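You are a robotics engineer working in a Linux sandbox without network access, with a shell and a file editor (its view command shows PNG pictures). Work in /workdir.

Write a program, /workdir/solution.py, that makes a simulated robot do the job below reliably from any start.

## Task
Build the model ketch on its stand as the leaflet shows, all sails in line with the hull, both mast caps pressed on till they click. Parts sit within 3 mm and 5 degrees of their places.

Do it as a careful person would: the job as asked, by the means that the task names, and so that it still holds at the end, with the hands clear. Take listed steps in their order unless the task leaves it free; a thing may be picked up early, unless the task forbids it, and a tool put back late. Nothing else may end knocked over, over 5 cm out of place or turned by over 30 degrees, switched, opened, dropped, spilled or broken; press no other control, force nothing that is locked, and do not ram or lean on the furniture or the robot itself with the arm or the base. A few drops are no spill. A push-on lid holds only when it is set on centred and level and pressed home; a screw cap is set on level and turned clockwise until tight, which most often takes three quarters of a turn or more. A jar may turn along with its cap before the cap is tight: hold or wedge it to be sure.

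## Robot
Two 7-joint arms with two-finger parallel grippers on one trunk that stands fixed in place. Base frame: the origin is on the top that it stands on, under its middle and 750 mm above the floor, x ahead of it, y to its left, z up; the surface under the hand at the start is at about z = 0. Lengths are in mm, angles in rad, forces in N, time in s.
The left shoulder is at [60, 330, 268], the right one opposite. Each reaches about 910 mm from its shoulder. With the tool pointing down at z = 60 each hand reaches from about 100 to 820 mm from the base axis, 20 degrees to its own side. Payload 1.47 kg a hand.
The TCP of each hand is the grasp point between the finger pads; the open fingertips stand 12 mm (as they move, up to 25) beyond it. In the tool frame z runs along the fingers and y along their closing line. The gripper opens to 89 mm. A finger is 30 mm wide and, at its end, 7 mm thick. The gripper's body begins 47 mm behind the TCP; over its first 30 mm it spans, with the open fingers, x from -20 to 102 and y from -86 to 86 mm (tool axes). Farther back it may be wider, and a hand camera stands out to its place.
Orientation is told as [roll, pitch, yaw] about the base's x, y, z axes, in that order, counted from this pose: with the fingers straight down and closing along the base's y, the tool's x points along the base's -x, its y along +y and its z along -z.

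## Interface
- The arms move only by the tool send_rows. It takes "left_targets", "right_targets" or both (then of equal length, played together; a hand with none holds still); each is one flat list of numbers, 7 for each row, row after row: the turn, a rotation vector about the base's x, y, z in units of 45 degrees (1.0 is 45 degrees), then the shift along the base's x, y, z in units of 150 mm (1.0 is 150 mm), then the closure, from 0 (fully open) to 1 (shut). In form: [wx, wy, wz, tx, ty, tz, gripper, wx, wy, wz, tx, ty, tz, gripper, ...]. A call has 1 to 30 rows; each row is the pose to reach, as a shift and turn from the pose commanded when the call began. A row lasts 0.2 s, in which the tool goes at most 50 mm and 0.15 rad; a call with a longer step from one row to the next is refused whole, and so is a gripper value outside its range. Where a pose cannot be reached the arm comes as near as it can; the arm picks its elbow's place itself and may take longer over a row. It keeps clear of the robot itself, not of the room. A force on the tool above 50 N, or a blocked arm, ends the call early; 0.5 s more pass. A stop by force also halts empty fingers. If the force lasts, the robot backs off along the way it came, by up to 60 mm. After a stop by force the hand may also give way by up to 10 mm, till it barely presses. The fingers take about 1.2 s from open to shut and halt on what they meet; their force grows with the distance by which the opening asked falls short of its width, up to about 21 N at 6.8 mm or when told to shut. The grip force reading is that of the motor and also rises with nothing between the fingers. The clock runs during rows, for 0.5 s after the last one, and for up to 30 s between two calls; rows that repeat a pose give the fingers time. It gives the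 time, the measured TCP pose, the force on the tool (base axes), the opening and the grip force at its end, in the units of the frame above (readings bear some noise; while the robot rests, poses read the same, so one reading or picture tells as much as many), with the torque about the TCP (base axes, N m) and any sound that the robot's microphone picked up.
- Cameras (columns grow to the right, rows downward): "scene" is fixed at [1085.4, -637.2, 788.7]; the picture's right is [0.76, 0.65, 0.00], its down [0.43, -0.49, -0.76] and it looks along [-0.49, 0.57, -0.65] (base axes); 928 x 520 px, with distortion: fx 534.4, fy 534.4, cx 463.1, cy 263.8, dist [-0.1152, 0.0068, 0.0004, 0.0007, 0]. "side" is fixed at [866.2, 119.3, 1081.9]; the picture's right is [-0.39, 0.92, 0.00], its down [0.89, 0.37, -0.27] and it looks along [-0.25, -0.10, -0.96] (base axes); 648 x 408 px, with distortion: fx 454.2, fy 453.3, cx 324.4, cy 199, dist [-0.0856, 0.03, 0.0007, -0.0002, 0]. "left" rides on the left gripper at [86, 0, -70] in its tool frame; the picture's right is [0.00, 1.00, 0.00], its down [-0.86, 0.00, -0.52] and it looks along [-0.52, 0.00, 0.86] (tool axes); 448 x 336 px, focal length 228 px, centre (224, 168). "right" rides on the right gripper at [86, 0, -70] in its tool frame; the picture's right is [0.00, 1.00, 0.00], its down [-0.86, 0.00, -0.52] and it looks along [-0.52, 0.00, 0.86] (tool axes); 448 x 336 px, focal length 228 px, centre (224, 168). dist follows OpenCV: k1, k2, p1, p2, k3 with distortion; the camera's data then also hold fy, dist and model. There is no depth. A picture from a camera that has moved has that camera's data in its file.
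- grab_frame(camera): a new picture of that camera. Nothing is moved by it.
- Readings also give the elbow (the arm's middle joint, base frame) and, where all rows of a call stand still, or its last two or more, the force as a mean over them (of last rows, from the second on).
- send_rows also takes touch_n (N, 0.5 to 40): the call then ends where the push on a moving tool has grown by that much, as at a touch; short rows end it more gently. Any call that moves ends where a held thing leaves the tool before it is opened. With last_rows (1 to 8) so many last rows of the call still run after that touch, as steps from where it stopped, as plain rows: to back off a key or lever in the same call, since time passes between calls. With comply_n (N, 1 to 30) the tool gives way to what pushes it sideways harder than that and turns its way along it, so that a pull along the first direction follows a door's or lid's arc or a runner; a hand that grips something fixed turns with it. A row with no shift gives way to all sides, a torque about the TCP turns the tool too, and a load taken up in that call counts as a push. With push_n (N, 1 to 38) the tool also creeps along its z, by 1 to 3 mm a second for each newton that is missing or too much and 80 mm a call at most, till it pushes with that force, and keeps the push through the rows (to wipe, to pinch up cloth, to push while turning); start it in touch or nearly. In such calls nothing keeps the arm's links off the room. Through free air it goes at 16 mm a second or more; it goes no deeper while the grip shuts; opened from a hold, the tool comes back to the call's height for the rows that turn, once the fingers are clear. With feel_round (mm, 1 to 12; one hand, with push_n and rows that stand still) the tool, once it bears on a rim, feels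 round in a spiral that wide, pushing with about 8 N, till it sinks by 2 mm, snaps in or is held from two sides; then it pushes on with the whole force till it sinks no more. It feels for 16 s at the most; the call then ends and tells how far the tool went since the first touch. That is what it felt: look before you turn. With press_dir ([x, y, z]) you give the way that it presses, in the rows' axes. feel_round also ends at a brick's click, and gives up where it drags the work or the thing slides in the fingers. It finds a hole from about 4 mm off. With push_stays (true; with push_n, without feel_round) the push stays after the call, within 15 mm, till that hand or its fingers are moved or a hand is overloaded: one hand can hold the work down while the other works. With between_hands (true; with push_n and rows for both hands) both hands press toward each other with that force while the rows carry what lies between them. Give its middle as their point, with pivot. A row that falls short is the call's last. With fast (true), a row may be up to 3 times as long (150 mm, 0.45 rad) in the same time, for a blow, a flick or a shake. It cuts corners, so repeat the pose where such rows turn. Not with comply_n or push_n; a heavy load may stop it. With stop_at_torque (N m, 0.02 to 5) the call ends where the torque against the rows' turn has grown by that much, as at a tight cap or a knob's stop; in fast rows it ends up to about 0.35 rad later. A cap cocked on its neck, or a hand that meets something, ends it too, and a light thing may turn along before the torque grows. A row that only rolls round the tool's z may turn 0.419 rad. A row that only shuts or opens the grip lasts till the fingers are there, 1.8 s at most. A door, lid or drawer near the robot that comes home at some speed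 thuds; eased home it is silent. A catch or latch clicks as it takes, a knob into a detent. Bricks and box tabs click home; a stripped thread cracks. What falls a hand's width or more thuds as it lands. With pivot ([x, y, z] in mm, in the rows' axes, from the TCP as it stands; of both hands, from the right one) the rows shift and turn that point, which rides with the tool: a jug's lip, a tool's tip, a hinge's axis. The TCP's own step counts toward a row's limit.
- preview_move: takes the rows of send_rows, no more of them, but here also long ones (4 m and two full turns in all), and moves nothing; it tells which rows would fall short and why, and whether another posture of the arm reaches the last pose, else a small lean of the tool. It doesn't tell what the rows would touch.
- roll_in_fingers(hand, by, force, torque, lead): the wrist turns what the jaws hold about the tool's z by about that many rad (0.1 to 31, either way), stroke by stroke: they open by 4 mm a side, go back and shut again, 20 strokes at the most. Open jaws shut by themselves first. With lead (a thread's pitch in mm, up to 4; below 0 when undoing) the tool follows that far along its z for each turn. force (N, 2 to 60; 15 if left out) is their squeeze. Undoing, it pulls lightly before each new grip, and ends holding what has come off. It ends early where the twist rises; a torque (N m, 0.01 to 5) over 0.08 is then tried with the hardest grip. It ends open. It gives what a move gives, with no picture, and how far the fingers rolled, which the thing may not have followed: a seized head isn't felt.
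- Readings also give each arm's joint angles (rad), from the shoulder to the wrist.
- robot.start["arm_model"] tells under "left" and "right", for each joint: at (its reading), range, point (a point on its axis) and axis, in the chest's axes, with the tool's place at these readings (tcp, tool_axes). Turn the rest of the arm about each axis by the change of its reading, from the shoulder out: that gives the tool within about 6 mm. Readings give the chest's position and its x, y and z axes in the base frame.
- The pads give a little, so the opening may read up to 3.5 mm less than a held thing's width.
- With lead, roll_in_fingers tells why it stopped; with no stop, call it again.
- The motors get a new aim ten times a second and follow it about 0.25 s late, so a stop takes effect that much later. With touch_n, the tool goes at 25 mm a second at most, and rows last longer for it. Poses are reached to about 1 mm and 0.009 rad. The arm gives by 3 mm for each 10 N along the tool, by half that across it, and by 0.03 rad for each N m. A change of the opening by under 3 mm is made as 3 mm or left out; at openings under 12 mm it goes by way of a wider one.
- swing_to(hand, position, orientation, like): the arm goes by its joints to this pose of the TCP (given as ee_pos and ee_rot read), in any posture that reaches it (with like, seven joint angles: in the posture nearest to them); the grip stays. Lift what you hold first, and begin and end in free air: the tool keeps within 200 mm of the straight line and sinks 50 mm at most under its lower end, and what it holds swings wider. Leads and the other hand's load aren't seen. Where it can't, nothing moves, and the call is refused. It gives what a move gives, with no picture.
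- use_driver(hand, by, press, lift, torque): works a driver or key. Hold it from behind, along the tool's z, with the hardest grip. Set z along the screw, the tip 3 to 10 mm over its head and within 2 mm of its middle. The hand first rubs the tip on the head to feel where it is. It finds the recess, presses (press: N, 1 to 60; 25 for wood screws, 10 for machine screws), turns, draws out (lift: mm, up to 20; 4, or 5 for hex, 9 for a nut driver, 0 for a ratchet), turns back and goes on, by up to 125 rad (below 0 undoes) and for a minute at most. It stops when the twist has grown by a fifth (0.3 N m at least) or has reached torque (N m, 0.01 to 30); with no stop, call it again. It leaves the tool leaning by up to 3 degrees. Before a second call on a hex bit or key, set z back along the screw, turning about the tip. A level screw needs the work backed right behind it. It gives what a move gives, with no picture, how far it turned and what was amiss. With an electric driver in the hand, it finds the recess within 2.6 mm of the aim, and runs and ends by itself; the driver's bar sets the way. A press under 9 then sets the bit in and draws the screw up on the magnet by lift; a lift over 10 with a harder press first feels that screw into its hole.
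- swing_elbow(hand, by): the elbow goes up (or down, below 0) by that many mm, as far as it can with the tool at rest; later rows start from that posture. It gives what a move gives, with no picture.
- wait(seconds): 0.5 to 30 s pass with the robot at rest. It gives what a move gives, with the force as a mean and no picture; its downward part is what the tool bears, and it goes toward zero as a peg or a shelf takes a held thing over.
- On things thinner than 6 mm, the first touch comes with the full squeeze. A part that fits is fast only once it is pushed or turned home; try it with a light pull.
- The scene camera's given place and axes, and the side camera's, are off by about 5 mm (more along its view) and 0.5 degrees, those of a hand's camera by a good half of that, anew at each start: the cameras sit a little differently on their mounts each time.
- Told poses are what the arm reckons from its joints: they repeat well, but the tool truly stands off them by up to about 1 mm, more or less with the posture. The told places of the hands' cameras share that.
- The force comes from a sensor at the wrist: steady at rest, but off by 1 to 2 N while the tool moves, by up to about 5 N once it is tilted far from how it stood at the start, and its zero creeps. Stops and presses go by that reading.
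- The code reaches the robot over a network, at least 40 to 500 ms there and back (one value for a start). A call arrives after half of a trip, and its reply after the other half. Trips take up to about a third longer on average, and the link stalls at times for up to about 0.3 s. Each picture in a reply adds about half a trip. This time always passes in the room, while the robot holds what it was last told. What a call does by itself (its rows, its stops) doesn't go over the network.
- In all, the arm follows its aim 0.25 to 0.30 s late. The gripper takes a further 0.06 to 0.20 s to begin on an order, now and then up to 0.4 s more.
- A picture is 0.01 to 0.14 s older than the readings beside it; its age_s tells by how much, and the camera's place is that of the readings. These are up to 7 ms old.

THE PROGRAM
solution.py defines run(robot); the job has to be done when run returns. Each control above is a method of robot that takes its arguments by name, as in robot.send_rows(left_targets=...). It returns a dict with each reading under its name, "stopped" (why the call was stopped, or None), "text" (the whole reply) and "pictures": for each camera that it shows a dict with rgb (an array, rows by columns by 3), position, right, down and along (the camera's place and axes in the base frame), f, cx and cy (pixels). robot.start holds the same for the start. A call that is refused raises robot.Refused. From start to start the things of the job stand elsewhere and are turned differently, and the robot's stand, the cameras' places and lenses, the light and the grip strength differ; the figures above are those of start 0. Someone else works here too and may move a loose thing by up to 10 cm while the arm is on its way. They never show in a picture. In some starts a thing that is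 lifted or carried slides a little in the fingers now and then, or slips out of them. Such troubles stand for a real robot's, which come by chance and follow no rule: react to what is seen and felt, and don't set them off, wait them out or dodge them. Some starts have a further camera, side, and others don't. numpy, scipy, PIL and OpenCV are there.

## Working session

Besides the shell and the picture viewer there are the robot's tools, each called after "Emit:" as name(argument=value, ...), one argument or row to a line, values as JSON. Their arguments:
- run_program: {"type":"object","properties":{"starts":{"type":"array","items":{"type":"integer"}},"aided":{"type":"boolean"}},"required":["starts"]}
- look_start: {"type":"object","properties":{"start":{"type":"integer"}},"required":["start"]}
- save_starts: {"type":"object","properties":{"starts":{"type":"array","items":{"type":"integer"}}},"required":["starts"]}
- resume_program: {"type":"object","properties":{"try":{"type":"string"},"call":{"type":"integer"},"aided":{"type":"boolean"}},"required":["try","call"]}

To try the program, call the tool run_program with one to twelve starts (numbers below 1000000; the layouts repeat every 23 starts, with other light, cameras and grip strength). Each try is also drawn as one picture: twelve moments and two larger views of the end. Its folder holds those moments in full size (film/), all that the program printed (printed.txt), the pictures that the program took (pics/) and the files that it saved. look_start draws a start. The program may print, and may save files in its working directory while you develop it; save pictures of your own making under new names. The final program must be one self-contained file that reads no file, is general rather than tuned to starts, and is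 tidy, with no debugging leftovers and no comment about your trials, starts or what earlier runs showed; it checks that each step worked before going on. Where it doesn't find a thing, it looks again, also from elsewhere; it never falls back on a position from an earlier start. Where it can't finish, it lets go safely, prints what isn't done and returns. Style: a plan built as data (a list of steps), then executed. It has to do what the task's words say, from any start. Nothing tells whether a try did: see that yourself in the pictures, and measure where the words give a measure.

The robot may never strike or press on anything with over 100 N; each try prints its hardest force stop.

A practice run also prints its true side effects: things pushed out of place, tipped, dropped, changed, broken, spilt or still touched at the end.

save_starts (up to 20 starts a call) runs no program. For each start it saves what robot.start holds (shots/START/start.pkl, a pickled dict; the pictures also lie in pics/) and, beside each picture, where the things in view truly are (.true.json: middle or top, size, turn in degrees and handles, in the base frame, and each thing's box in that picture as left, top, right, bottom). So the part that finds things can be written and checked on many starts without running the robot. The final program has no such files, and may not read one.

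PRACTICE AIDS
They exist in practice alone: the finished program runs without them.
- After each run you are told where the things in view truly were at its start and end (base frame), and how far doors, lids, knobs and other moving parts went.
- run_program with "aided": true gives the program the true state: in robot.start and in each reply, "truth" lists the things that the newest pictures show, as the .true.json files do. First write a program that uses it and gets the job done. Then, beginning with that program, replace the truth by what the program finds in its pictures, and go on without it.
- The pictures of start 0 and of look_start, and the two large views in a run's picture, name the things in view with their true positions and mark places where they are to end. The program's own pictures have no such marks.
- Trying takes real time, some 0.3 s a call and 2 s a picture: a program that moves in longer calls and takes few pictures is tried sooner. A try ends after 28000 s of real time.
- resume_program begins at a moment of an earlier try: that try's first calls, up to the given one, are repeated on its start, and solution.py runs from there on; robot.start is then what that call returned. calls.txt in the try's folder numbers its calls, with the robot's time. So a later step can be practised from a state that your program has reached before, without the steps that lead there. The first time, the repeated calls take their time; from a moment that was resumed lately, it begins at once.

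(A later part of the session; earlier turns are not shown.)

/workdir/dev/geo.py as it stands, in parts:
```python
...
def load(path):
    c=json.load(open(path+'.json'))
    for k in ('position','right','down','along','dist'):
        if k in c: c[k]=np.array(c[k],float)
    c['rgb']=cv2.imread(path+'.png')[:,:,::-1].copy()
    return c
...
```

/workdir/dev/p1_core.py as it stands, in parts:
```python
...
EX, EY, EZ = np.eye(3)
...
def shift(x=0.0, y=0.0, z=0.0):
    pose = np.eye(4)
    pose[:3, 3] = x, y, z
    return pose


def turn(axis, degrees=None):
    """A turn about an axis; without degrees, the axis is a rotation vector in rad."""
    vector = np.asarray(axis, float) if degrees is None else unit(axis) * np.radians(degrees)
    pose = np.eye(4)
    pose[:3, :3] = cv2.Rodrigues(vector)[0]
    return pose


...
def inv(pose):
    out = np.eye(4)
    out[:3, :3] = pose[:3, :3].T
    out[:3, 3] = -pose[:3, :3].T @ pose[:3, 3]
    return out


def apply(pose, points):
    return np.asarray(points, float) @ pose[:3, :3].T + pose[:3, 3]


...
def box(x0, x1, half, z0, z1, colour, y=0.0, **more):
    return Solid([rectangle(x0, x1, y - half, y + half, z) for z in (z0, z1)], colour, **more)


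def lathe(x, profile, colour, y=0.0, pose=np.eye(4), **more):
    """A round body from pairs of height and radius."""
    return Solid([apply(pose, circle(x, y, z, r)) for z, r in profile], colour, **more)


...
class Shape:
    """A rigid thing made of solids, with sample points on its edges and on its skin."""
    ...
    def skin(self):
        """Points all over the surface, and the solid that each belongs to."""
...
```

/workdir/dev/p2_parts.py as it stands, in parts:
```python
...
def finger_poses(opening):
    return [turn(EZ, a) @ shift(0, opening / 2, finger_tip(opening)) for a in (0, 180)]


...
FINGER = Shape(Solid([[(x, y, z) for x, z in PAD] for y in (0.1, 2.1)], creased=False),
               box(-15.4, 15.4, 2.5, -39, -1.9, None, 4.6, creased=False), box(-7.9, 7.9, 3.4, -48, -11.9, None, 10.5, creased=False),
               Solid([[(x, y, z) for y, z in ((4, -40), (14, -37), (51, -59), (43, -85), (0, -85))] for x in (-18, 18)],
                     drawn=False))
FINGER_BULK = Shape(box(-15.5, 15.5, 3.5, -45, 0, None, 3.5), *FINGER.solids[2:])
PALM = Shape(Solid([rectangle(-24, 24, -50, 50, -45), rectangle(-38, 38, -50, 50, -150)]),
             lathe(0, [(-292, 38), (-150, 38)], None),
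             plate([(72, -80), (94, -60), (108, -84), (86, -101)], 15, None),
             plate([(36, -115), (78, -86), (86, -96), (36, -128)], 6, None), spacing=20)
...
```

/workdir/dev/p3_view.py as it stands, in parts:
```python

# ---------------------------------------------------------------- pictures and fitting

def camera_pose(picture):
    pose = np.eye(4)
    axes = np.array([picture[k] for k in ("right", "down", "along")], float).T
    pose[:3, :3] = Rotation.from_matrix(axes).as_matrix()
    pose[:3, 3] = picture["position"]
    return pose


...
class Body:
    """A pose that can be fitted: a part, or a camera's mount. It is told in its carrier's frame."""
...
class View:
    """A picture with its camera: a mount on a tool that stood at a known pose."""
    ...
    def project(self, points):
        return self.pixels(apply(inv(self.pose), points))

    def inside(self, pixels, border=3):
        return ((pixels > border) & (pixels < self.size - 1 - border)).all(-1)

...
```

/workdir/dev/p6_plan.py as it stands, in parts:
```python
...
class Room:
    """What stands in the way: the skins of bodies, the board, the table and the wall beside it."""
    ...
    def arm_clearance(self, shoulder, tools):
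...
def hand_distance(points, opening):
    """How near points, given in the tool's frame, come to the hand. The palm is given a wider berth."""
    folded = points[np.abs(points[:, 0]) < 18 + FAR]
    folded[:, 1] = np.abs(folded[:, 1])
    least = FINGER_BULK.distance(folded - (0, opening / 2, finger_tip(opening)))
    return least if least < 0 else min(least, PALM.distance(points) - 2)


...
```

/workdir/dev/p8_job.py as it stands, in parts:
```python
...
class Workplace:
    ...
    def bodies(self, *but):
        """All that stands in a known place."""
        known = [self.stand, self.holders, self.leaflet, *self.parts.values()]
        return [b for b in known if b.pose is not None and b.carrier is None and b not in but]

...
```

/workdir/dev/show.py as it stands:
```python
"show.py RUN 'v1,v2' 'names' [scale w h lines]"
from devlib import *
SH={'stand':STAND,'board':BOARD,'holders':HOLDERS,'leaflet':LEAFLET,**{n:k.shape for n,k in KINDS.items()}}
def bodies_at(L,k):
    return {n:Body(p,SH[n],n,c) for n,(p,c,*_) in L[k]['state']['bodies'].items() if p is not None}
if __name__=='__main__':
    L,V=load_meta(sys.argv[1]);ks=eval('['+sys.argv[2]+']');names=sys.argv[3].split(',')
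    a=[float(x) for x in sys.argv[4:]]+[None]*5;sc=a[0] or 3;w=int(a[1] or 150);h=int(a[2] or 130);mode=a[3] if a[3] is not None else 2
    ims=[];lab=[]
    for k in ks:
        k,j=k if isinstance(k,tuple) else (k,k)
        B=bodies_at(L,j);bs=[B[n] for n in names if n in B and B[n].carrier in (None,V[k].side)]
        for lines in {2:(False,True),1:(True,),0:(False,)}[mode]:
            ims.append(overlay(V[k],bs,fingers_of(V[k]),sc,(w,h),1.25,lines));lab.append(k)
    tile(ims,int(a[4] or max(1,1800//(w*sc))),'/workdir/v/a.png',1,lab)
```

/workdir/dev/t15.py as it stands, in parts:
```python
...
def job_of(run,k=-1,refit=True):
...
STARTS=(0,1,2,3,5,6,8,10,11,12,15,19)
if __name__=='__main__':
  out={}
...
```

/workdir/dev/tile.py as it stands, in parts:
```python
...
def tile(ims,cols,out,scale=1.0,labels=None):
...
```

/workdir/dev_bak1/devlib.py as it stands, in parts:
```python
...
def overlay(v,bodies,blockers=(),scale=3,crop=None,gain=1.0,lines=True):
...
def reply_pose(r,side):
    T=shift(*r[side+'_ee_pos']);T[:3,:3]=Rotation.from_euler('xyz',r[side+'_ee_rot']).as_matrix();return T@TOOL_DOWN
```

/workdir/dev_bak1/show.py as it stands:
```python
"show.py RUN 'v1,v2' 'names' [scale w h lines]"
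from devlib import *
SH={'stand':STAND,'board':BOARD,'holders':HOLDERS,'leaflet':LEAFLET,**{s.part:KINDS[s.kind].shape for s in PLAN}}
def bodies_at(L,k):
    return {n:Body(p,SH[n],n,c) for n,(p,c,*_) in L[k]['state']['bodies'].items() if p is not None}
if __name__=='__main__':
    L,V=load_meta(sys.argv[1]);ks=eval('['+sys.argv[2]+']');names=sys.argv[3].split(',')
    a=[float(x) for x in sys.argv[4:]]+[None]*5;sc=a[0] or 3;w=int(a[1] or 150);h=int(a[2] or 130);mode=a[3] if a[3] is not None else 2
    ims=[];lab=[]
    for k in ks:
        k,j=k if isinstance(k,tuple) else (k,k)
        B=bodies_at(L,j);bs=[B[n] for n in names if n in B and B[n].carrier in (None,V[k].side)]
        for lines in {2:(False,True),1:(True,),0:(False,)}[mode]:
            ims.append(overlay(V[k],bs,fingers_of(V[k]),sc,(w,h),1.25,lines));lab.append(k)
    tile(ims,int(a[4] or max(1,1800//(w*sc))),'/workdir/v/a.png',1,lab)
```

View /workdir/v/a.png

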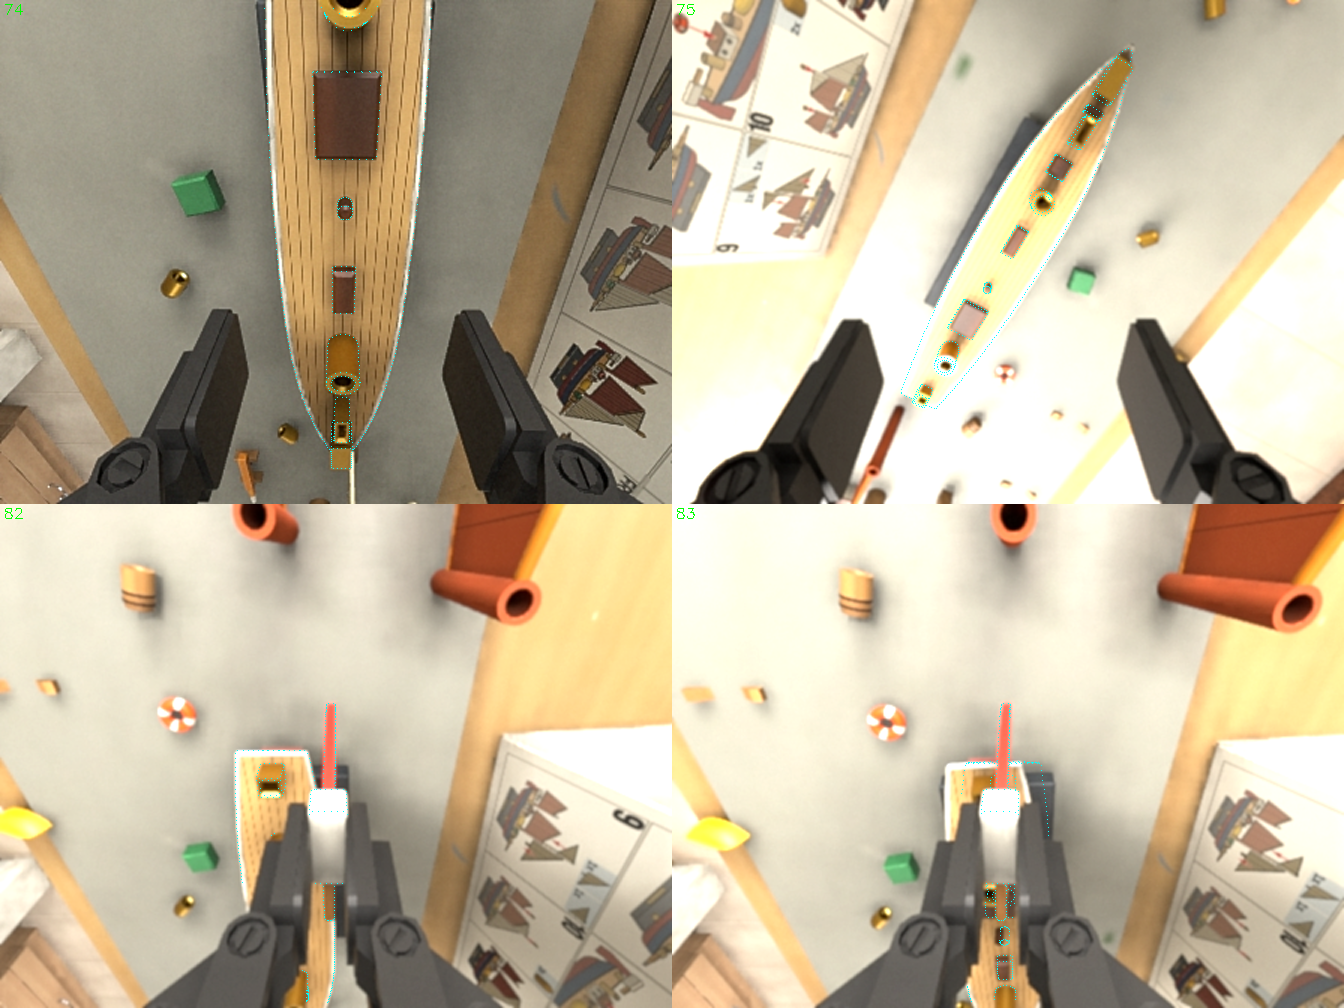

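```bash
cd /workdir/dev; for s in 0 3 6 8 12 19; do echo "--- $s"; grep "SETBACK\|STOPPED\|HEARD\|==" ../runs/026_start$s/log.txt | head -14 | cut -c1-130; done
```

```text
--- 0
[165 t148 c84 v17] == fit red hull
[358 t336 c158 v30]    HEARD thud
[358 t336 c158 v30]    STOPPED stopped in row 8 (right hand): the held thing left the tool; the commanded pose is now the
[358 t336 c158 v30] SETBACK the cabin slipped out
[413 t419 c210 v41] == fit blue hull
[456 t502 c267 v52] == fit rudder
[519 t609 c346 v63] SETBACK the rudder does not sit right
[561 t672 c395 v74] SETBACK the rudder does not sit right
[823 t1119 c640 v119] SETBACK no grasp serves for the rudder
[1275 t1905 c1074 v198] SETBACK the rudder is nowhere to be seen
[1579 t2490 c1391 v258] SETBACK the rudder is nowhere to be seen
[1682 t2693 c1500 v277] SETBACK no grasp serves for the rudder
[1850 t2995 c1663 v309] SETBACK the grip missed the rudder
--- 3
[149 t131 c89 v18] == fit red hull
[342 t316 c193 v36] == fit blue hull
[379 t396 c256 v47] == fit rudder
[423 t465 c317 v58] SETBACK the rudder does not sit right
[628 t867 c568 v103] SETBACK the grip missed the rudder
[1090 t1656 c1058 v185] SETBACK the rudder is nowhere to be seen
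[1399 t2226 c1398 v245] SETBACK the rudder is nowhere to be seen
[1617 t2637 c1668 v292] SETBACK no grasp serves for the rudder
[1640 t2670 c1689 v296] SETBACK no grasp serves for the rudder
[2017 t3363 c2123 v376] SETBACK the rudder is nowhere to be seen
--- 6
[182 t137 c87 v18] == fit red hull
[312 t218 c104 v21] SETBACK the cask is not to be seen under the hand
[569 t518 c258 v47] SETBACK the fingers met something beside the main cap
[703 t678 c366 v65] == fit blue hull
[769 t765 c432 v76] == fit rudder
[821 t826 c485 v87] SETBACK the rudder does not sit right
[875 t908 c542 v99] SETBACK the rudder is not to be seen under the hand
[972 t1053 c646 v116] SETBACK the grip missed the rudder
[1011 t1110 c682 v122] SETBACK the rudder is not to be seen under the hand
[1054 t1177 c726 v129] SETBACK the grip missed the rudder
[1070 t1207 c748 v132] SETBACK the rudder is not to be seen under the hand
[1096 t1248 c778 v137] SETBACK the grip missed the rudder
--- 8
[155 t128 c82 v17] == fit red hull
[431 t326 c193 v35] == fit blue hull
[473 t405 c254 v46] == fit rudder
[509 t467 c309 v57] == fit bowsprit
[549 t536 c369 v68] == fit cask
[625 t607 c396 v71] SETBACK the fingers met something beside the cask
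[732 t693 c449 v82] == fit hatch
[787 t765 c507 v93] SETBACK the hatch does not sit right
[937 t1014 c682 v128] SETBACK the hatch is nowhere to be seen
[1074 t1245 c847 v160] SETBACK the hatch is nowhere to be seen
[1208 t1479 c1006 v191] SETBACK the hatch is nowhere to be seen
[1331 t1696 c1153 v223] SETBACK the hatch is nowhere to be seen
[1453 t1906 c1301 v254] SETBACK the hatch is nowhere to be seen
[1573 t2141 c1465 v286] SETBACK the hatch is nowhere to be seen
--- 12
[162 t125 c83 v17] == fit red hull
[394 t389 c242 v42] == fit blue hull
[433 t460 c301 v53] == fit rudder
[472 t530 c365 v64] SETBACK the rudder does not sit right
[801 t1124 c758 v135] SETBACK the rudder is not to be seen under the hand
[1283 t1910 c1270 v225] SETBACK the rudder is nowhere to be seen
[1349 t2015 c1342 v239] SETBACK no grasp serves for the rudder
[1755 t2739 c1813 v321] SETBACK the rudder is nowhere to be seen
[1808 t2833 c1875 v333] SETBACK no grasp serves for the rudder
[2132 t3413 c2267 v402]    STOPPED stopped in row 8 (left hand): the force on the tool passed its limit at 50 N (the readings
[2132 t3413 c2267 v402] SETBACK stopped on the way: stopped in row 8 (left hand): the force on the tool passed its limit at 50 N (
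--- 19
[154 t141 c87 v17] == fit red hull
[318 t294 c158 v29]    STOPPED stopped in row 1 (right hand): the held thing left the tool; the commanded pose is now the
[318 t294 c158 v29] SETBACK the red hull slipped out
[362 t370 c222 v43] == fit blue hull
[399 t444 c279 v54] SETBACK the blue hull does not sit right
[821 t1119 c658 v130] SETBACK the blue hull is nowhere to be seen
[1184 t1640 c951 v190] SETBACK the blue hull is nowhere to be seen
[1536 t2202 c1269 v252] SETBACK the blue hull is nowhere to be seen
[1761 t2564 c1487 v296] SETBACK no grasp serves for the blue hull
[2159 t3205 c1853 v370] SETBACK the blue hull is nowhere to be seen
[2463 t3712 c2138 v429] SETBACK the blue hull is nowhere to be seen
```

```bash
cd /workdir/dev; awk '/== fit blue hull/,/nowhere/' ../runs/026_start19/log.txt | head -32 | cut -c1-190
```

```text
[362 t370 c222 v43] == fit blue hull
[371 t396 c237 v45]     lead 0.36 0.22
[371 t396 c237 v45]   examined blue hull ground 2 views 0.38 (0.39) at [769.  216.5  29.1] hd 90.3 tilt 11.2 TRUE [769.0, 217.0, 34.0] 90.0 0
[372 t396 c237 v45]   take blue hull left cost 22.5 tilt 5 grasp [-40.    3.    7.5] z [ 0.   -0.28 -0.96] x [-1.  0.  0.] open 75.8
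[374 t402 c241 v46]     hover 0.31 at [768.9 216.7  29.2] hd 90.2 tilt 11.2 TRUE [769.0, 217.0, 34.0] 90.0 0
[377 t409 c246 v47]     gripped 57.2 force [-0.4  0.3  0.7]
[380 t413 c251 v49]     held [0.32 0.32] gain [0.05 0.05]  opening 57.2 moved [ 0.3 -0.3  0.4] [-0.4  0.5  0.2] force [-0.1  0.  -1.4]
[385 t423 c257 v50]     held [0.27 0.28] gain [0.1 0.1]  opening 57.2 moved [ 0.1 -0.1  0.3] [-0.3  0.2 -0. ] force [ 0.2 -0.1 -2. ]
[385 t423 c257 v50]     seat 0.68 moved [-0.2 -0.1 -0.8] [0.2 0.8 0. ]
[389 t428 c262 v51]     held [0.27 0.28] gain [0.11 0.11]  opening 57.2 moved [ 0.1 -0.   0.3] [-0.2  0.2 -0. ] force [ 0.1 -0.2 -1.2]
[389 t428 c262 v51]     seat 0.68 moved [-0.1 -0.   0.1] [ 0. -0.  0.]
[390 t430 c265 v52]     held [0.27 0.28] gain [0.07 0.08]  opening 57.2 moved [ 0.  -0.1  0.3] [-0.3  0.3  0. ] force [ 0.4  0.1 -1.2]
[391 t430 c265 v52]     seat 0.68 moved [-0.  0.  0.] [0. 0. 0.]
[392 t433 c268 v52]       left 10.3 against 0.3 across [ 0.4 -0.4 -0. ] aside [0. 0. 0.] None
[392 t434 c269 v52]       left 8.2 against 0.5 across [ 0.1 -0.1 -0. ] aside [ 0.1 -0.1 -0. ] None
[393 t436 c271 v52]       left 5.9 against 3.1 across [ 0.3  0.  -0. ] aside [ 0.1 -0.1 -0. ] None
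[393 t436 c271 v52]     fed rel [-0.4 -0.2  5.8]
[399 t444 c279 v54]     seat 0.76 moved [-0.4  0.1  0.1] [-0.1 -0.   0. ]
[399 t444 c279 v54]   examined blue hull seat 2 views -0.31 (0.10) at [549.5 -60.3  87.8] hd 90.7 tilt 1.7 TRUE [654.0, -86.0, 32.0] 81.0 131
[399 t444 c279 v54] SETBACK the blue hull does not sit right
[404 t457 c288 v56]     seat 0.00 moved [ 0. -0.  0.] [ 0.  0. -0.]
[405 t457 c288 v56]   examined blue hull seat 2 views -0.23 (0.13) at [548.2 -61.1  87.9] hd 89.7 tilt 0.9 TRUE [654.0, -86.0, 32.0] 81.0 131
[432 t484 c308 v60]   search blue hull 4 views [0.26, 0.24, -0.2, -0.21]
[440 t509 c316 v62]     lead 0.30 0.26
[443 t515 c320 v63]     lead 0.23 0.19
[448 t525 c325 v64]     lead 0.19 0.18
[453 t531 c329 v65]     lead 0.23 0.20
[453 t531 c329 v65]   examined blue hull ground 5 views 0.21 (0.23) at [399.6 -78.8  23.3] hd -92.4 tilt 179.5 TRUE [654.0, -86.0, 32.0] 81.0 131
[459 t545 c337 v67]     lead 0.28 0.28
[463 t552 c341 v68]     lead 0.24 0.24
[471 t562 c347 v69]     lead 0.21 0.19
[476 t570 c351 v70]     lead 0.20 0.20
```

```bash
cd /workdir/dev; awk '/== fit rudder/,/nowhere/' ../runs/026_start8/log.txt | grep -v "    seat\|held" | head -75 | cut -c1-170
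```

```text
[473 t405 c254 v46] == fit rudder
[479 t423 c265 v48]   examined rudder holder 2 views 0.66 (0.67) at [ 550.  -452.3   48.9] hd 89.6 tilt 2.8 TRUE [550.0, -452.0, 49.0] 90.0 3
[480 t423 c265 v48]   take rudder right cost 3.7 tilt 3 grasp [-8.   0.  41.9] z [ 0.  0. -1.] x [-1.  0.  0.] open 29.8
[481 t427 c268 v49]     hover 0.64 at [ 549.8 -452.6   48.9] hd 89.8 tilt 2.9 TRUE [550.0, -452.0, 49.0] 90.0 3
[484 t433 c273 v50]     gripped 12.0 force [-0.8  0.2  0.2]
[498 t450 c292 v55]       left 13.3 against 1.8 across [ 0.2 -0.8  0. ] aside [0. 0. 0.] None
[500 t452 c294 v55]       left 12.2 against 0.1 across [ 0.8 -0.1 -0. ] aside [ 0.2 -0.9  0. ] None
[501 t453 c295 v55]       left 10.1 against -0.2 across [ 0.8 -0.1 -0. ] aside [ 0.5 -0.9  0. ] None
[502 t454 c297 v55]       left 6.0 against -0.2 across [ 0.5  0.2 -0. ] aside [ 0.7 -0.9  0. ] None
[503 t456 c299 v55]       left 0.8 against 0.7 across [ 0.2  0.2 -0. ] aside [ 0.9 -0.9  0. ] None
[504 t457 c300 v55]       left -0.5 against 2.4 across [ 0.6 -1.7  0. ] aside [ 0.9 -0.9  0. ] None
[504 t457 c300 v55]     fed rel [-1.4 -1.  -0.5]
[509 t467 c309 v57]   examined rudder seat 2 views 0.36 (0.65) at [ 452.  -259.9   78.4] hd 89.9 tilt 2.8 TRUE [452.0, -260.0, 78.0] 90.0 3
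[509 t467 c309 v57]     error rudder [-0.6 -0.2  1.1] 2.7 [-0.4 -2.6 -0.5]
[509 t467 c309 v57] == fit bowsprit
[517 t486 c321 v59]   examined bowsprit holder 2 views 0.68 (0.71) at [550.1 209.9  24.8] hd 90.0 tilt 0.3 TRUE [550.0, 210.0, 25.0] -30.0 90
[518 t486 c321 v59]   take bowsprit left cost 8.2 tilt 15 grasp [48.4  0.  22. ] z [ 0.26  0.   -0.97] x [-0.97  0.   -0.26] open 26
[521 t493 c325 v60]     hover 0.67 at [550.1 209.2  24.8] hd 90.0 tilt 0.4 TRUE [550.0, 210.0, 25.0] -30.0 90
[523 t499 c330 v61]     gripped 7.9 force [ 0.6  0.2 -0.1]
[540 t522 c356 v66]       left -0.8 against 0.6 across [ 0.  -0.   0.3] aside [-0.1 -0.  -0.1] None
[541 t523 c357 v66]       left -1.3 against 3.5 across [ 0.1 -0.   1.1] aside [-0.1 -0.  -0.1] None
[541 t523 c357 v66]     fed rel [-1.3  0.2  0.2]
[549 t536 c369 v68]   examined bowsprit seat 2 views 0.59 (0.60) at [449.9  52.   91.2] hd 90.4 tilt 1.0 TRUE [450.0, 52.0, 91.0] -136.0 90
[549 t536 c369 v68]     error bowsprit [ 0.7 -0.1 -0.2] 1.0 [1.  0.3 0.2]
[549 t536 c369 v68] == fit cask
[563 t565 c389 v70]     lead 0.58 0.00
[563 t565 c389 v70]   examined cask ground 2 views 0.52 (0.58) at [ 483.9 -243.4   20.6] hd 12.0 tilt 0.1 TRUE [484.0, -243.0, 21.0] -105.0 0
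[611 t565 c389 v70]   take cask right cost 3.8 tilt 15 grasp [-9.5  0.  32.1] z [ 0.26  0.   -0.97] x [-0.97  0.   -0.26] open 34.1
[623 t603 c394 v71]     hover 0.49 at [ 483.5 -243.2   20.6] hd 177.0 tilt 0.2 TRUE [484.0, -243.0, 21.0] -105.0 0
[625 t607 c396 v71] SETBACK the fingers met something beside the cask
[631 t618 c406 v73]     lead 0.59 0.00
[631 t618 c406 v73]   examined cask ground 2 views 0.53 (0.59) at [ 483.9 -243.4   20.9] hd -0.3 tilt 0.2 TRUE [484.0, -243.0, 21.0] -105.0 0
[683 t618 c406 v73]   take cask right cost 5.7 tilt 15 grasp [-14.3   0.   30.8] z [ 0.26  0.   -0.97] x [-0.97  0.   -0.26] open 34.1
[695 t655 c411 v74]     hover 0.46 at [ 483.9 -243.3   20.9] hd 149.7 tilt 0.2 TRUE [484.0, -243.0, 21.0] -105.0 0
[698 t661 c416 v75]     gripped 15.6 force [-0.6  0.1 -0.2]
[720 t682 c439 v80]       left -0.0 against -0.2 across [ 0.2  0.6 -0. ] aside [ 0.  0. -0.] None
[722 t683 c440 v80]       left -0.2 against 3.7 across [-0.5 -0.1  0. ] aside [ 0.1  0.2 -0. ] None
[722 t683 c440 v80]     fed rel [-0.5 -0.4 -0.2]
[732 t693 c449 v82]   examined cask seat 2 views 0.41 (0.43) at [ 451.2 -145.3   96.8] hd -164.7 tilt 0.1 TRUE [451.0, -145.0, 97.0] -61.0 0
[732 t693 c449 v82]     error cask [-0.4 -0.2 -0.1] 0.1 [-1.00e-01 -0.00e+00  1.05e+02]
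[732 t693 c449 v82] == fit hatch
[741 t711 c461 v84]     lead 0.62 0.00
[741 t711 c461 v84]   examined hatch ground 2 views 0.62 (0.62) at [474.1  62.6  18.7] hd 22.7 tilt 0.2 TRUE [474.0, 63.0, 18.0] 113.0 0
[744 t711 c461 v84]   take hatch left cost 8.0 tilt 30 grasp [-2.3  0.  32. ] z [ 0.5   0.   -0.87] x [-0.87  0.   -0.5 ] open 40.1
[750 t723 c468 v85]     hover 0.50 at [475.2  63.5  18.6] hd -157.2 tilt 0.2 TRUE [474.0, 63.0, 18.0] 113.0 0
[754 t729 c473 v86]     gripped 22.1 force [-0.2 -0.1  0.2]
[774 t752 c494 v91]       left 5.8 against 1.3 across [-0.3 -0.5 -0. ] aside [0. 0. 0.] None
[775 t753 c495 v91]       left 4.8 against 2.6 across [-0.1 -0.9 -0. ] aside [-0.1 -0.1 -0. ] None
[778 t755 c498 v91]       left 1.7 against 0.1 across [-0.4  0.3  0. ] aside [-0.2 -1.  -0. ] None
[780 t757 c499 v91]       left 0.1 against 2.9 across [-1.2  0.1 -0. ] aside [-0.3 -1.  -0. ] None
[780 t757 c499 v91]     fed rel [-1.1 -0.   0.1]
[787 t765 c507 v93]   examined hatch seat 2 views 0.01 (0.52) at [449.7 -38.9  93.5] hd 90.0 tilt 0.7 TRUE [450.0, -39.0, 94.0] 0.0 0
[787 t765 c507 v93] SETBACK the hatch does not sit right
[795 t777 c516 v95]   examined hatch seat 2 views 0.12 (0.63) at [450.  -39.4  94.2] hd 90.2 tilt 0.9 TRUE [450.0, -39.0, 94.0] 0.0 0
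[800 t783 c522 v97]   search hatch 2 views [-0.19, -0.21, -0.22, -0.34, -0.39, -0.4]
[848 t859 c575 v107]   search hatch 10 views [-0.04, -0.18, -0.29, -0.33, -0.35, -0.42]
[937 t1014 c682 v128]   search hatch 21 views [-0.19, -0.26, -0.27, -0.28, -0.33, -0.34]
[937 t1014 c682 v128] SETBACK the hatch is nowhere to be seen
```

```bash
cd /workdir/dev; cat > t24.py <<'E'
from devlib import *
C=pickle.load(open('../runs/%s/calls.pkl'%sys.argv[1],'rb'));side=sys.argv[2]
for k in range(int(sys.argv[3]),int(sys.argv[4])):
    n,o,r=C[k]
    if side+'_ee_pos' in r: print(k+1,n[:5],o if n=='send_rows' else '',r[side+'_ee_pos'],np.degrees(r[side+'_ee_rot']).round(0),r[side+'_ft_force'],r[side+'_opening'],(r['stopped'] or '')[:150])
E
python t24.py 026_start8 right 391 398; grep -B8 "met something beside the main" ../runs/026_start6/log.txt | cut -c1-190;  python t24.py 026_start6 left 254 259; grep -B6 "cask is not to be" ../runs/026_start6/log.txt | cut -c1-190; python t24.py 026_start12 left 2262 2268
```

```text
392 send_ {} [509.4, -244.3, 101.0] [  0. -15. 177.] [-0.7, 0.3, 0.0] 34.0 
393 send_ {} [509.3, -244.2, 100.9] [  0. -15. 177.] [-0.8, 0.3, -0.1] 34.0 
395 send_ {} [504.4, -244.4, 86.4] [  0. -15. 177.] [-1.0, 0.4, -0.6] 34.0 
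396 send_ {'touch_n': 5} [493.9, -243.2, 45.1] [ -0. -15. 177.] [-1.5, -0.1, 1.0] 34.0 stopped in row 2 (right hand): the force on the tool changed by as much as was asked; the commanded pose now lies on the row's line, as far along as t
397 send_ {} [509.0, -245.1, 103.0] [  0. -15. 177.] [-0.7, 0.5, -0.3] 34.0 
398 send_ {} [514.8, -241.3, 100.7] [  0. -15. 180.] [-0.9, 0.6, 0.0] 79.6 
[482 t422 c223 v44]   handy? foresail 0
[483 t422 c223 v44]   handy? mizzen cap 12
[500 t470 c245 v46]     lead 0.59 0.48
[500 t470 c245 v46]   examined main cap ground 2 views 0.59 (0.59) at [489.6 144.3  18.4] hd 110.1 tilt 89.6 TRUE [571.0, -50.0, 18.0] 148.0 87
[502 t470 c245 v46]   handy? main cap 21
[551 t470 c245 v46]   stopovers [23, 27, 18, 18, 19, 17] enough 18
[551 t470 c245 v46]   take main cap right cost 5.4 tilt 7 grasp [-21.5   0.    4.8] z [ 0.99  0.   -0.13] x [-0.13  0.   -0.99] open 33.1
[568 t516 c256 v47]     hover 0.44 at [489.3 144.3  18.4] hd -160.5 tilt 89.6 TRUE [571.0, -50.0, 18.0] 148.0 87
[569 t518 c258 v47] SETBACK the fingers met something beside the main cap
255 send_ {} [390.6, 419.8, 339.1] [ 0.  0. 90.] [0.0, 0.7, -0.4] 80.0 
257 send_ {} [390.5, 419.8, 339.1] [ 0.  0. 90.] [-0.1, 0.6, -0.4] 80.0 
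258 send_ {'touch_n': 5} [390.5, 419.8, 339.1] [ 0.  0. 90.] [0.2, 0.6, -0.4] 80.0 stopped in row 1 (right hand): the force on the tool changed by as much as was asked; the commanded pose now lies on the row's line, as far along as t
259 send_ {} [390.6, 419.8, 339.1] [ 0.  0. 90.] [0.1, 0.5, -0.3] 80.0 
[210 t181 c99 v20]     lead 0.45 0.38
[210 t181 c99 v20]   examined cask ground 2 views 0.43 (0.45) at [ 694.2 -271.3    8.3] hd 91.5 tilt 90.0 TRUE [694.0, -272.0, 8.0] -92.0 90
[212 t181 c99 v20]   handy? cask None
[302 t181 c99 v20]   stopovers [70, 66, 20, 66, 67, 70, 70, 68, 66, 66, 66, 66] enough 20
[302 t181 c99 v20]   take cask right cost 3.3 tilt 0 grasp [19.5  0.  12. ] z [-1.  0. -0.] x [-0.  0.  1.] open 34.1
[312 t218 c104 v21]     hover -0.07 at [ 693.8 -271.3    8.3] hd 160.2 tilt 90.0 TRUE [691.0, -301.0, 8.0] -132.0 90
[312 t218 c104 v21] SETBACK the cask is not to be seen under the hand
2263 send_ {} [333.1, 268.2, 257.3] [ 0. 15. 60.] [1.2, 0.4, -1.0] 79.7 
2264 send_ {} [333.5, 268.7, 144.2] [ 0. 15. 60.] [1.0, 0.4, -1.0] 79.7 
2265 send_ {} [333.4, 268.6, 144.3] [ 0. 15. 60.] [0.8, 0.1, -0.8] 79.7 
2267 send_ {} [529.6, 268.7, 145.9] [-3. 19. 93.] [0.6, 0.4, 1.0] 79.7 stopped in row 8 (left hand): the force on the tool passed its limit at 50 N (the readings are from after the stop); the commanded pose is now the mea
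2268 send_ {} [524.7, 287.6, 201.7] [-3. 19. 93.] [1.1, 0.2, -1.6] 79.7 
```

```bash
cd /workdir/dev; python t24.py 026_start6 right 252 259;  python - <<'E'
import pickle
for r,k in (('026_start8',395),('026_start6',257)):
    C=pickle.load(open('../runs/%s/calls.pkl'%r,'rb'));print(C[k][2]['stopped'],C[k][2]['time'],C[k-1][2]['time'])
E
python show.py 026_start8 '70' 'cask,blue hull,rudder' 1.5 448 336 1 2; cp ../v/a.png ../v/b.png; python show.py 026_start6 '46' 'main cap,long mast,foresail,bowsprit' 1.5 448 336 1 2; python -c "
import cv2,numpy as np
a,b=cv2.imread('../v/a.png'),cv2.imread('../v/b.png');cv2.imwrite('../v/a.png',np.hstack([b[:,:672],a[:,:672]]))"
```

```text
253 send_ {} [486.6, 143.5, 218.1] [  -0.    7. -160.] [0.1, 0.0, -0.1] 32.9 
254 send_ {} [487.0, 143.1, 98.7] [  -0.    7. -160.] [-0.4, 0.0, 0.4] 32.9 
255 send_ {} [487.0, 143.0, 99.2] [  -0.    7. -160.] [-0.5, 0.1, 0.1] 32.9 
257 send_ {} [489.3, 144.3, 86.5] [  -0.    7. -160.] [-0.5, -0.8, 2.9] 32.9 
258 send_ {'touch_n': 5} [489.1, 145.0, 86.5] [  -0.    7. -160.] [-0.2, -1.3, 2.5] 32.9 stopped in row 1 (right hand): the force on the tool changed by as much as was asked; the commanded pose now lies on the row's line, as far along as t
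259 send_ {} [481.7, 141.7, 144.9] [  -0.    7. -160.] [-0.3, -0.1, -0.1] 32.9 
stopped in row 2 (right hand): the force on the tool changed by as much as was asked; the commanded pose now lies on the row's line, as far along as the tool got 607.1 604.4
stopped in row 1 (right hand): the force on the tool changed by as much as was asked; the commanded pose now lies on the row's line, as far along as the tool got 518.4 517.2
```

View /workdir/v/a.png

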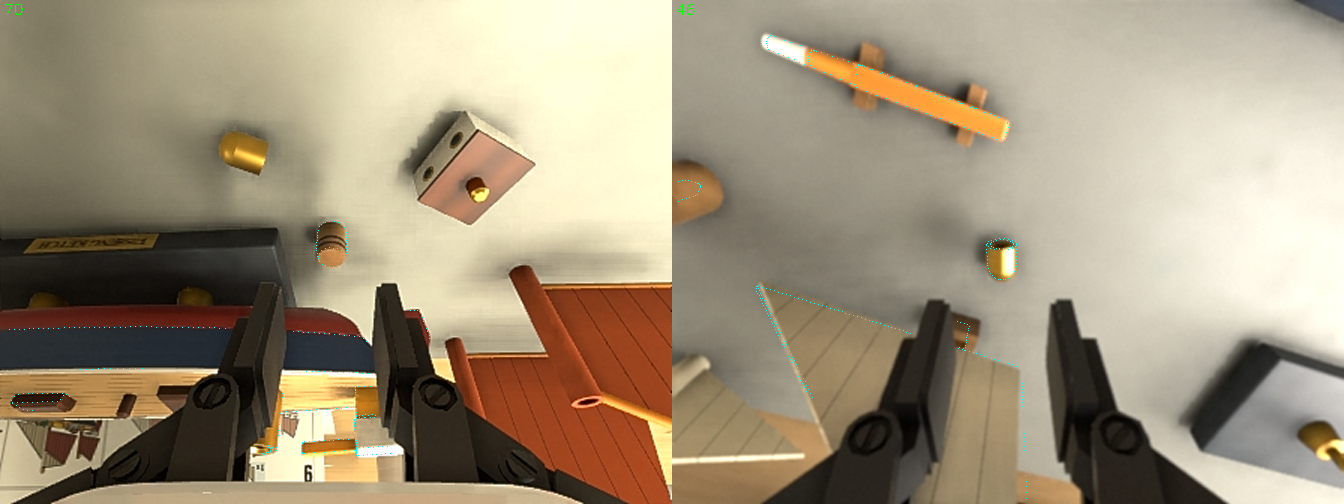

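```bash
cd /workdir/dev; cat > t25.py <<'E'
from t15 import *
def near(run,view,call,side):
    job=job_of(run,view);C=pickle.load(open('../runs/%s/calls.pkl'%run,'rb'));r=C[call-1][2]
    T=shift(*job.L[view]['state']['arms'][side=='right'][4])@reply_pose(r,side);o=r[side+'_opening']
    print(run,T[:3,3].round(1),o,r[side+'_ft_force'],r[side+'_torque'],r[side+'_elbow'])
    for b in job.bodies():
        P=apply(inv(T)@b.pose,b.shape.skin[0]);P=P[np.linalg.norm(P,axis=1)<400]
        if not len(P): continue
        d=np.array([hand_distance(p[None].copy(),o) for p in P[::max(1,len(P)//1500)]]);P=P[::max(1,len(P)//1500)]
        if d.min()<17: print('  ',b.name,round(d.min(),1),P[d.argmin()].round(0))
    print('  links',Room(job.board.pose,job.bodies()).arm_clearance(job.arms[side=='right'].shoulder,T[None]))
if __name__=='__main__':
  near('026_start8',70,396,'right');near('026_start6',46,257,'right');near('026_start12',401,2267,'left')
E
python t25.py; tail -n 12 ../runs/026_start12/log.txt | cut -c1-200
```

```text
026_start8 [ 493.6 -243.4   45. ] 34.0 [-1.5, -0.1, 1.0] [0.02, -0.17, 0.01] [212.9, -296.0, 521.0]
   stand 3.0 [-18. -27.  25.]
   red hull 9.7 [-28. -47. -14.]
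   blue hull 7.3 [-29. -51. -36.]
   cask 8.4 [-3.  9. 27.]
   cabin 14.9 [30. 39.  6.]
  links 20.0
026_start6 [489.5 144.   87. ] 32.9 [-0.5, -0.8, 2.9] [-0.02, 0.08, 0.06] [222.0, -181.9, 468.9]
   foresail 10.6 [-36. -32. -38.]
  links 20.0
026_start12 [529.7 268.8 146. ] 79.7 [0.6, 0.4, 1.0] [0.07, 0.12, 0.02] [136.0, 325.9, 556.1]
  links 20.0
[2032 t3225 c2136 v379]     lead 0.16 0.18
[2038 t3235 c2142 v380]     lead 0.15 0.19
[2048 t3251 c2149 v381]     lead 0.16 0.20
[2048 t3251 c2149 v381]   examined rudder ground 5 views 0.17 (0.20) at [376.9 319.3  11. ] hd 80.2 tilt 56.0 TRUE [436.0, -216.0, 15.0] -134.0 86
[2056 t3267 c2160 v383]     lead 0.24 0.22
[2062 t3277 c2167 v384]     lead 0.19 0.18
[2066 t3284 c2173 v385]     lead 0.14 0.15
[2073 t3294 c2180 v386]     lead 0.12 0.12
[2073 t3294 c2180 v386]   examined rudder ground 5 views 0.08 (0.12) at [378.4 244.7  33.4] hd -90.0 tilt 179.6 TRUE [436.0, -216.0, 15.0] -134.0 86
[2132 t3413 c2267 v402]    STOPPED stopped in row 8 (left hand): the force on the tool passed its limit at 50 N (the readings
[2132 t3413 c2267 v402] SETBACK stopped on the way: stopped in row 8 (left hand): the force on the tool passed its limit at 50 N (the readings are from after the stop); the commanded pose is now the m
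[2138 t3419 c2272 v402] END
```

```bash
cd /workdir/dev; cat > t26.py <<'E'
from devlib import *
import glob
ims=[]
for s in sorted(glob.glob('../shots/*/start.pkl'))[:4]:
    S=pickle.load(open(s,'rb'));p=S['pictures']['scene'];v=View(p,Body(camera_pose(p)))
    T=reply_pose(S,'right');b=Body(T,Shape(*PALM.solids,spacing=6))
    ims.append(overlay(v,[b]+[Body(T@q,FINGER_BULK) for q in finger_poses(88.8)],(),3,(150,220),1.2));print(s,T[:3,3],p['position'])
tile(ims,4,'/workdir/v/a.png',1,list(range(len(ims))))
E
python t26.py
```

```text
../shots/0/start.pkl [ 425.5 -181.2  277.6] [1085.4 -637.2  788.7]
../shots/1/start.pkl [ 364.3 -145.3  315.7] [1059.6 -672.6  707.6]
../shots/10/start.pkl [ 400.  -542.2  329.2] [1176.1 -726.3  831.3]
../shots/11/start.pkl [ 405.4 -222.8  311.9] [1031.1  508.   734.2]
```

View /workdir/v/a.png

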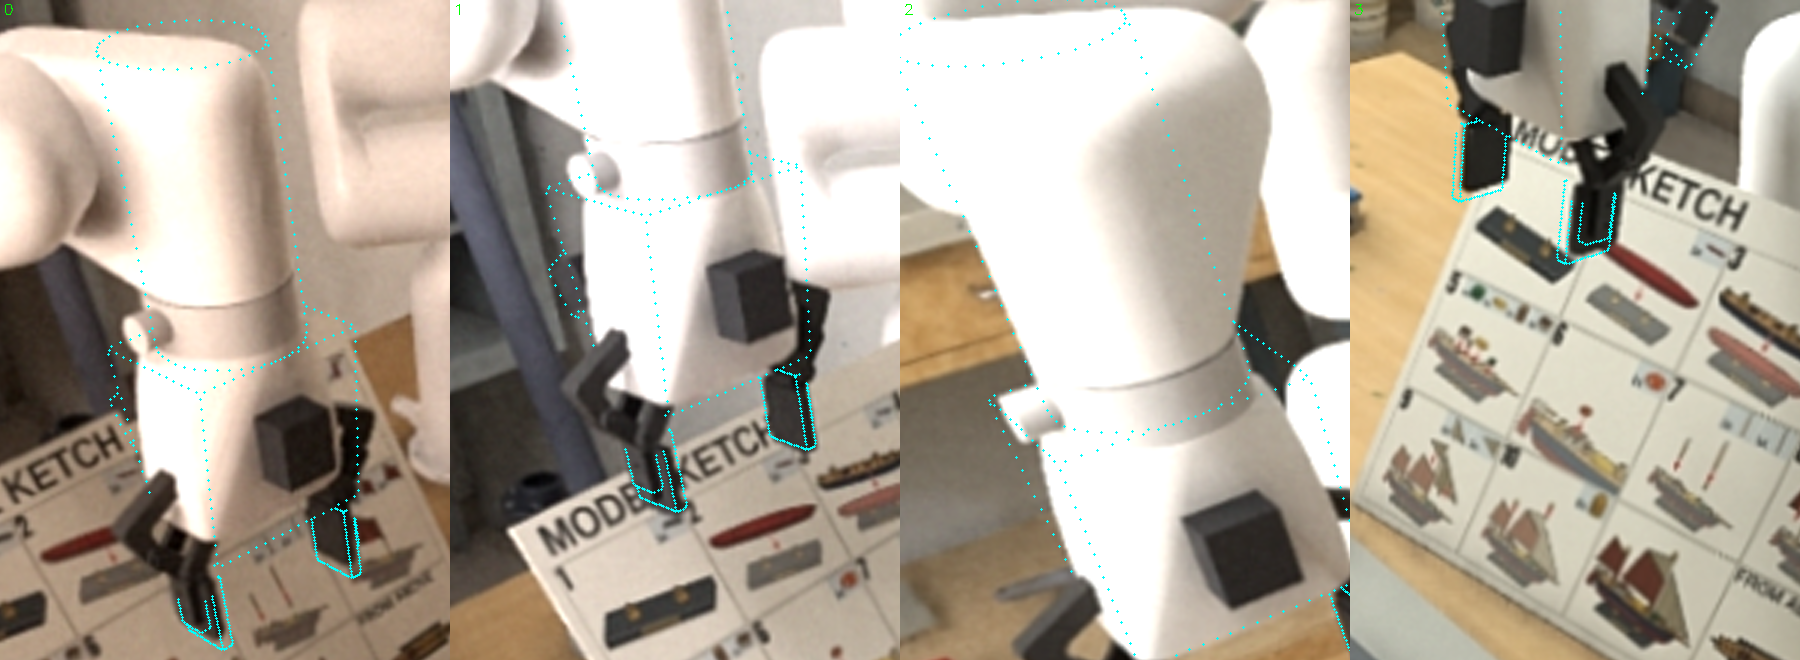

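```bash
cd /workdir/dev; cat > t26.py <<'E'
from devlib import *
import glob
ims=[]
X=Shape(box(-50,-26,17,-112,-78,None),lathe(0,[(36,9),(54,9)],None,pose=shift(z=-166)@turn(EX,90)),spacing=3)
for s in sorted(glob.glob('../shots/*/start.pkl'))[:12]:
  for side in ('right','left'):
    S=pickle.load(open(s,'rb'));p=S['pictures']['scene'];v=View(p,Body(camera_pose(p)))
    T=reply_pose(S,side)
    if np.linalg.norm(T[:3,3]-p['position'])>900 or not v.inside(v.project(apply(T,(0,0,-170)))): continue
    ims.append(overlay(v,[Body(T,X)]+[Body(T@q,FINGER) for q in finger_poses(88.8)],(),3,(110,150),1.2))
tile(ims[:10],5,'/workdir/v/a.png',1,list(range(10)))
E
python t26.py
```

```text
(no output)
```

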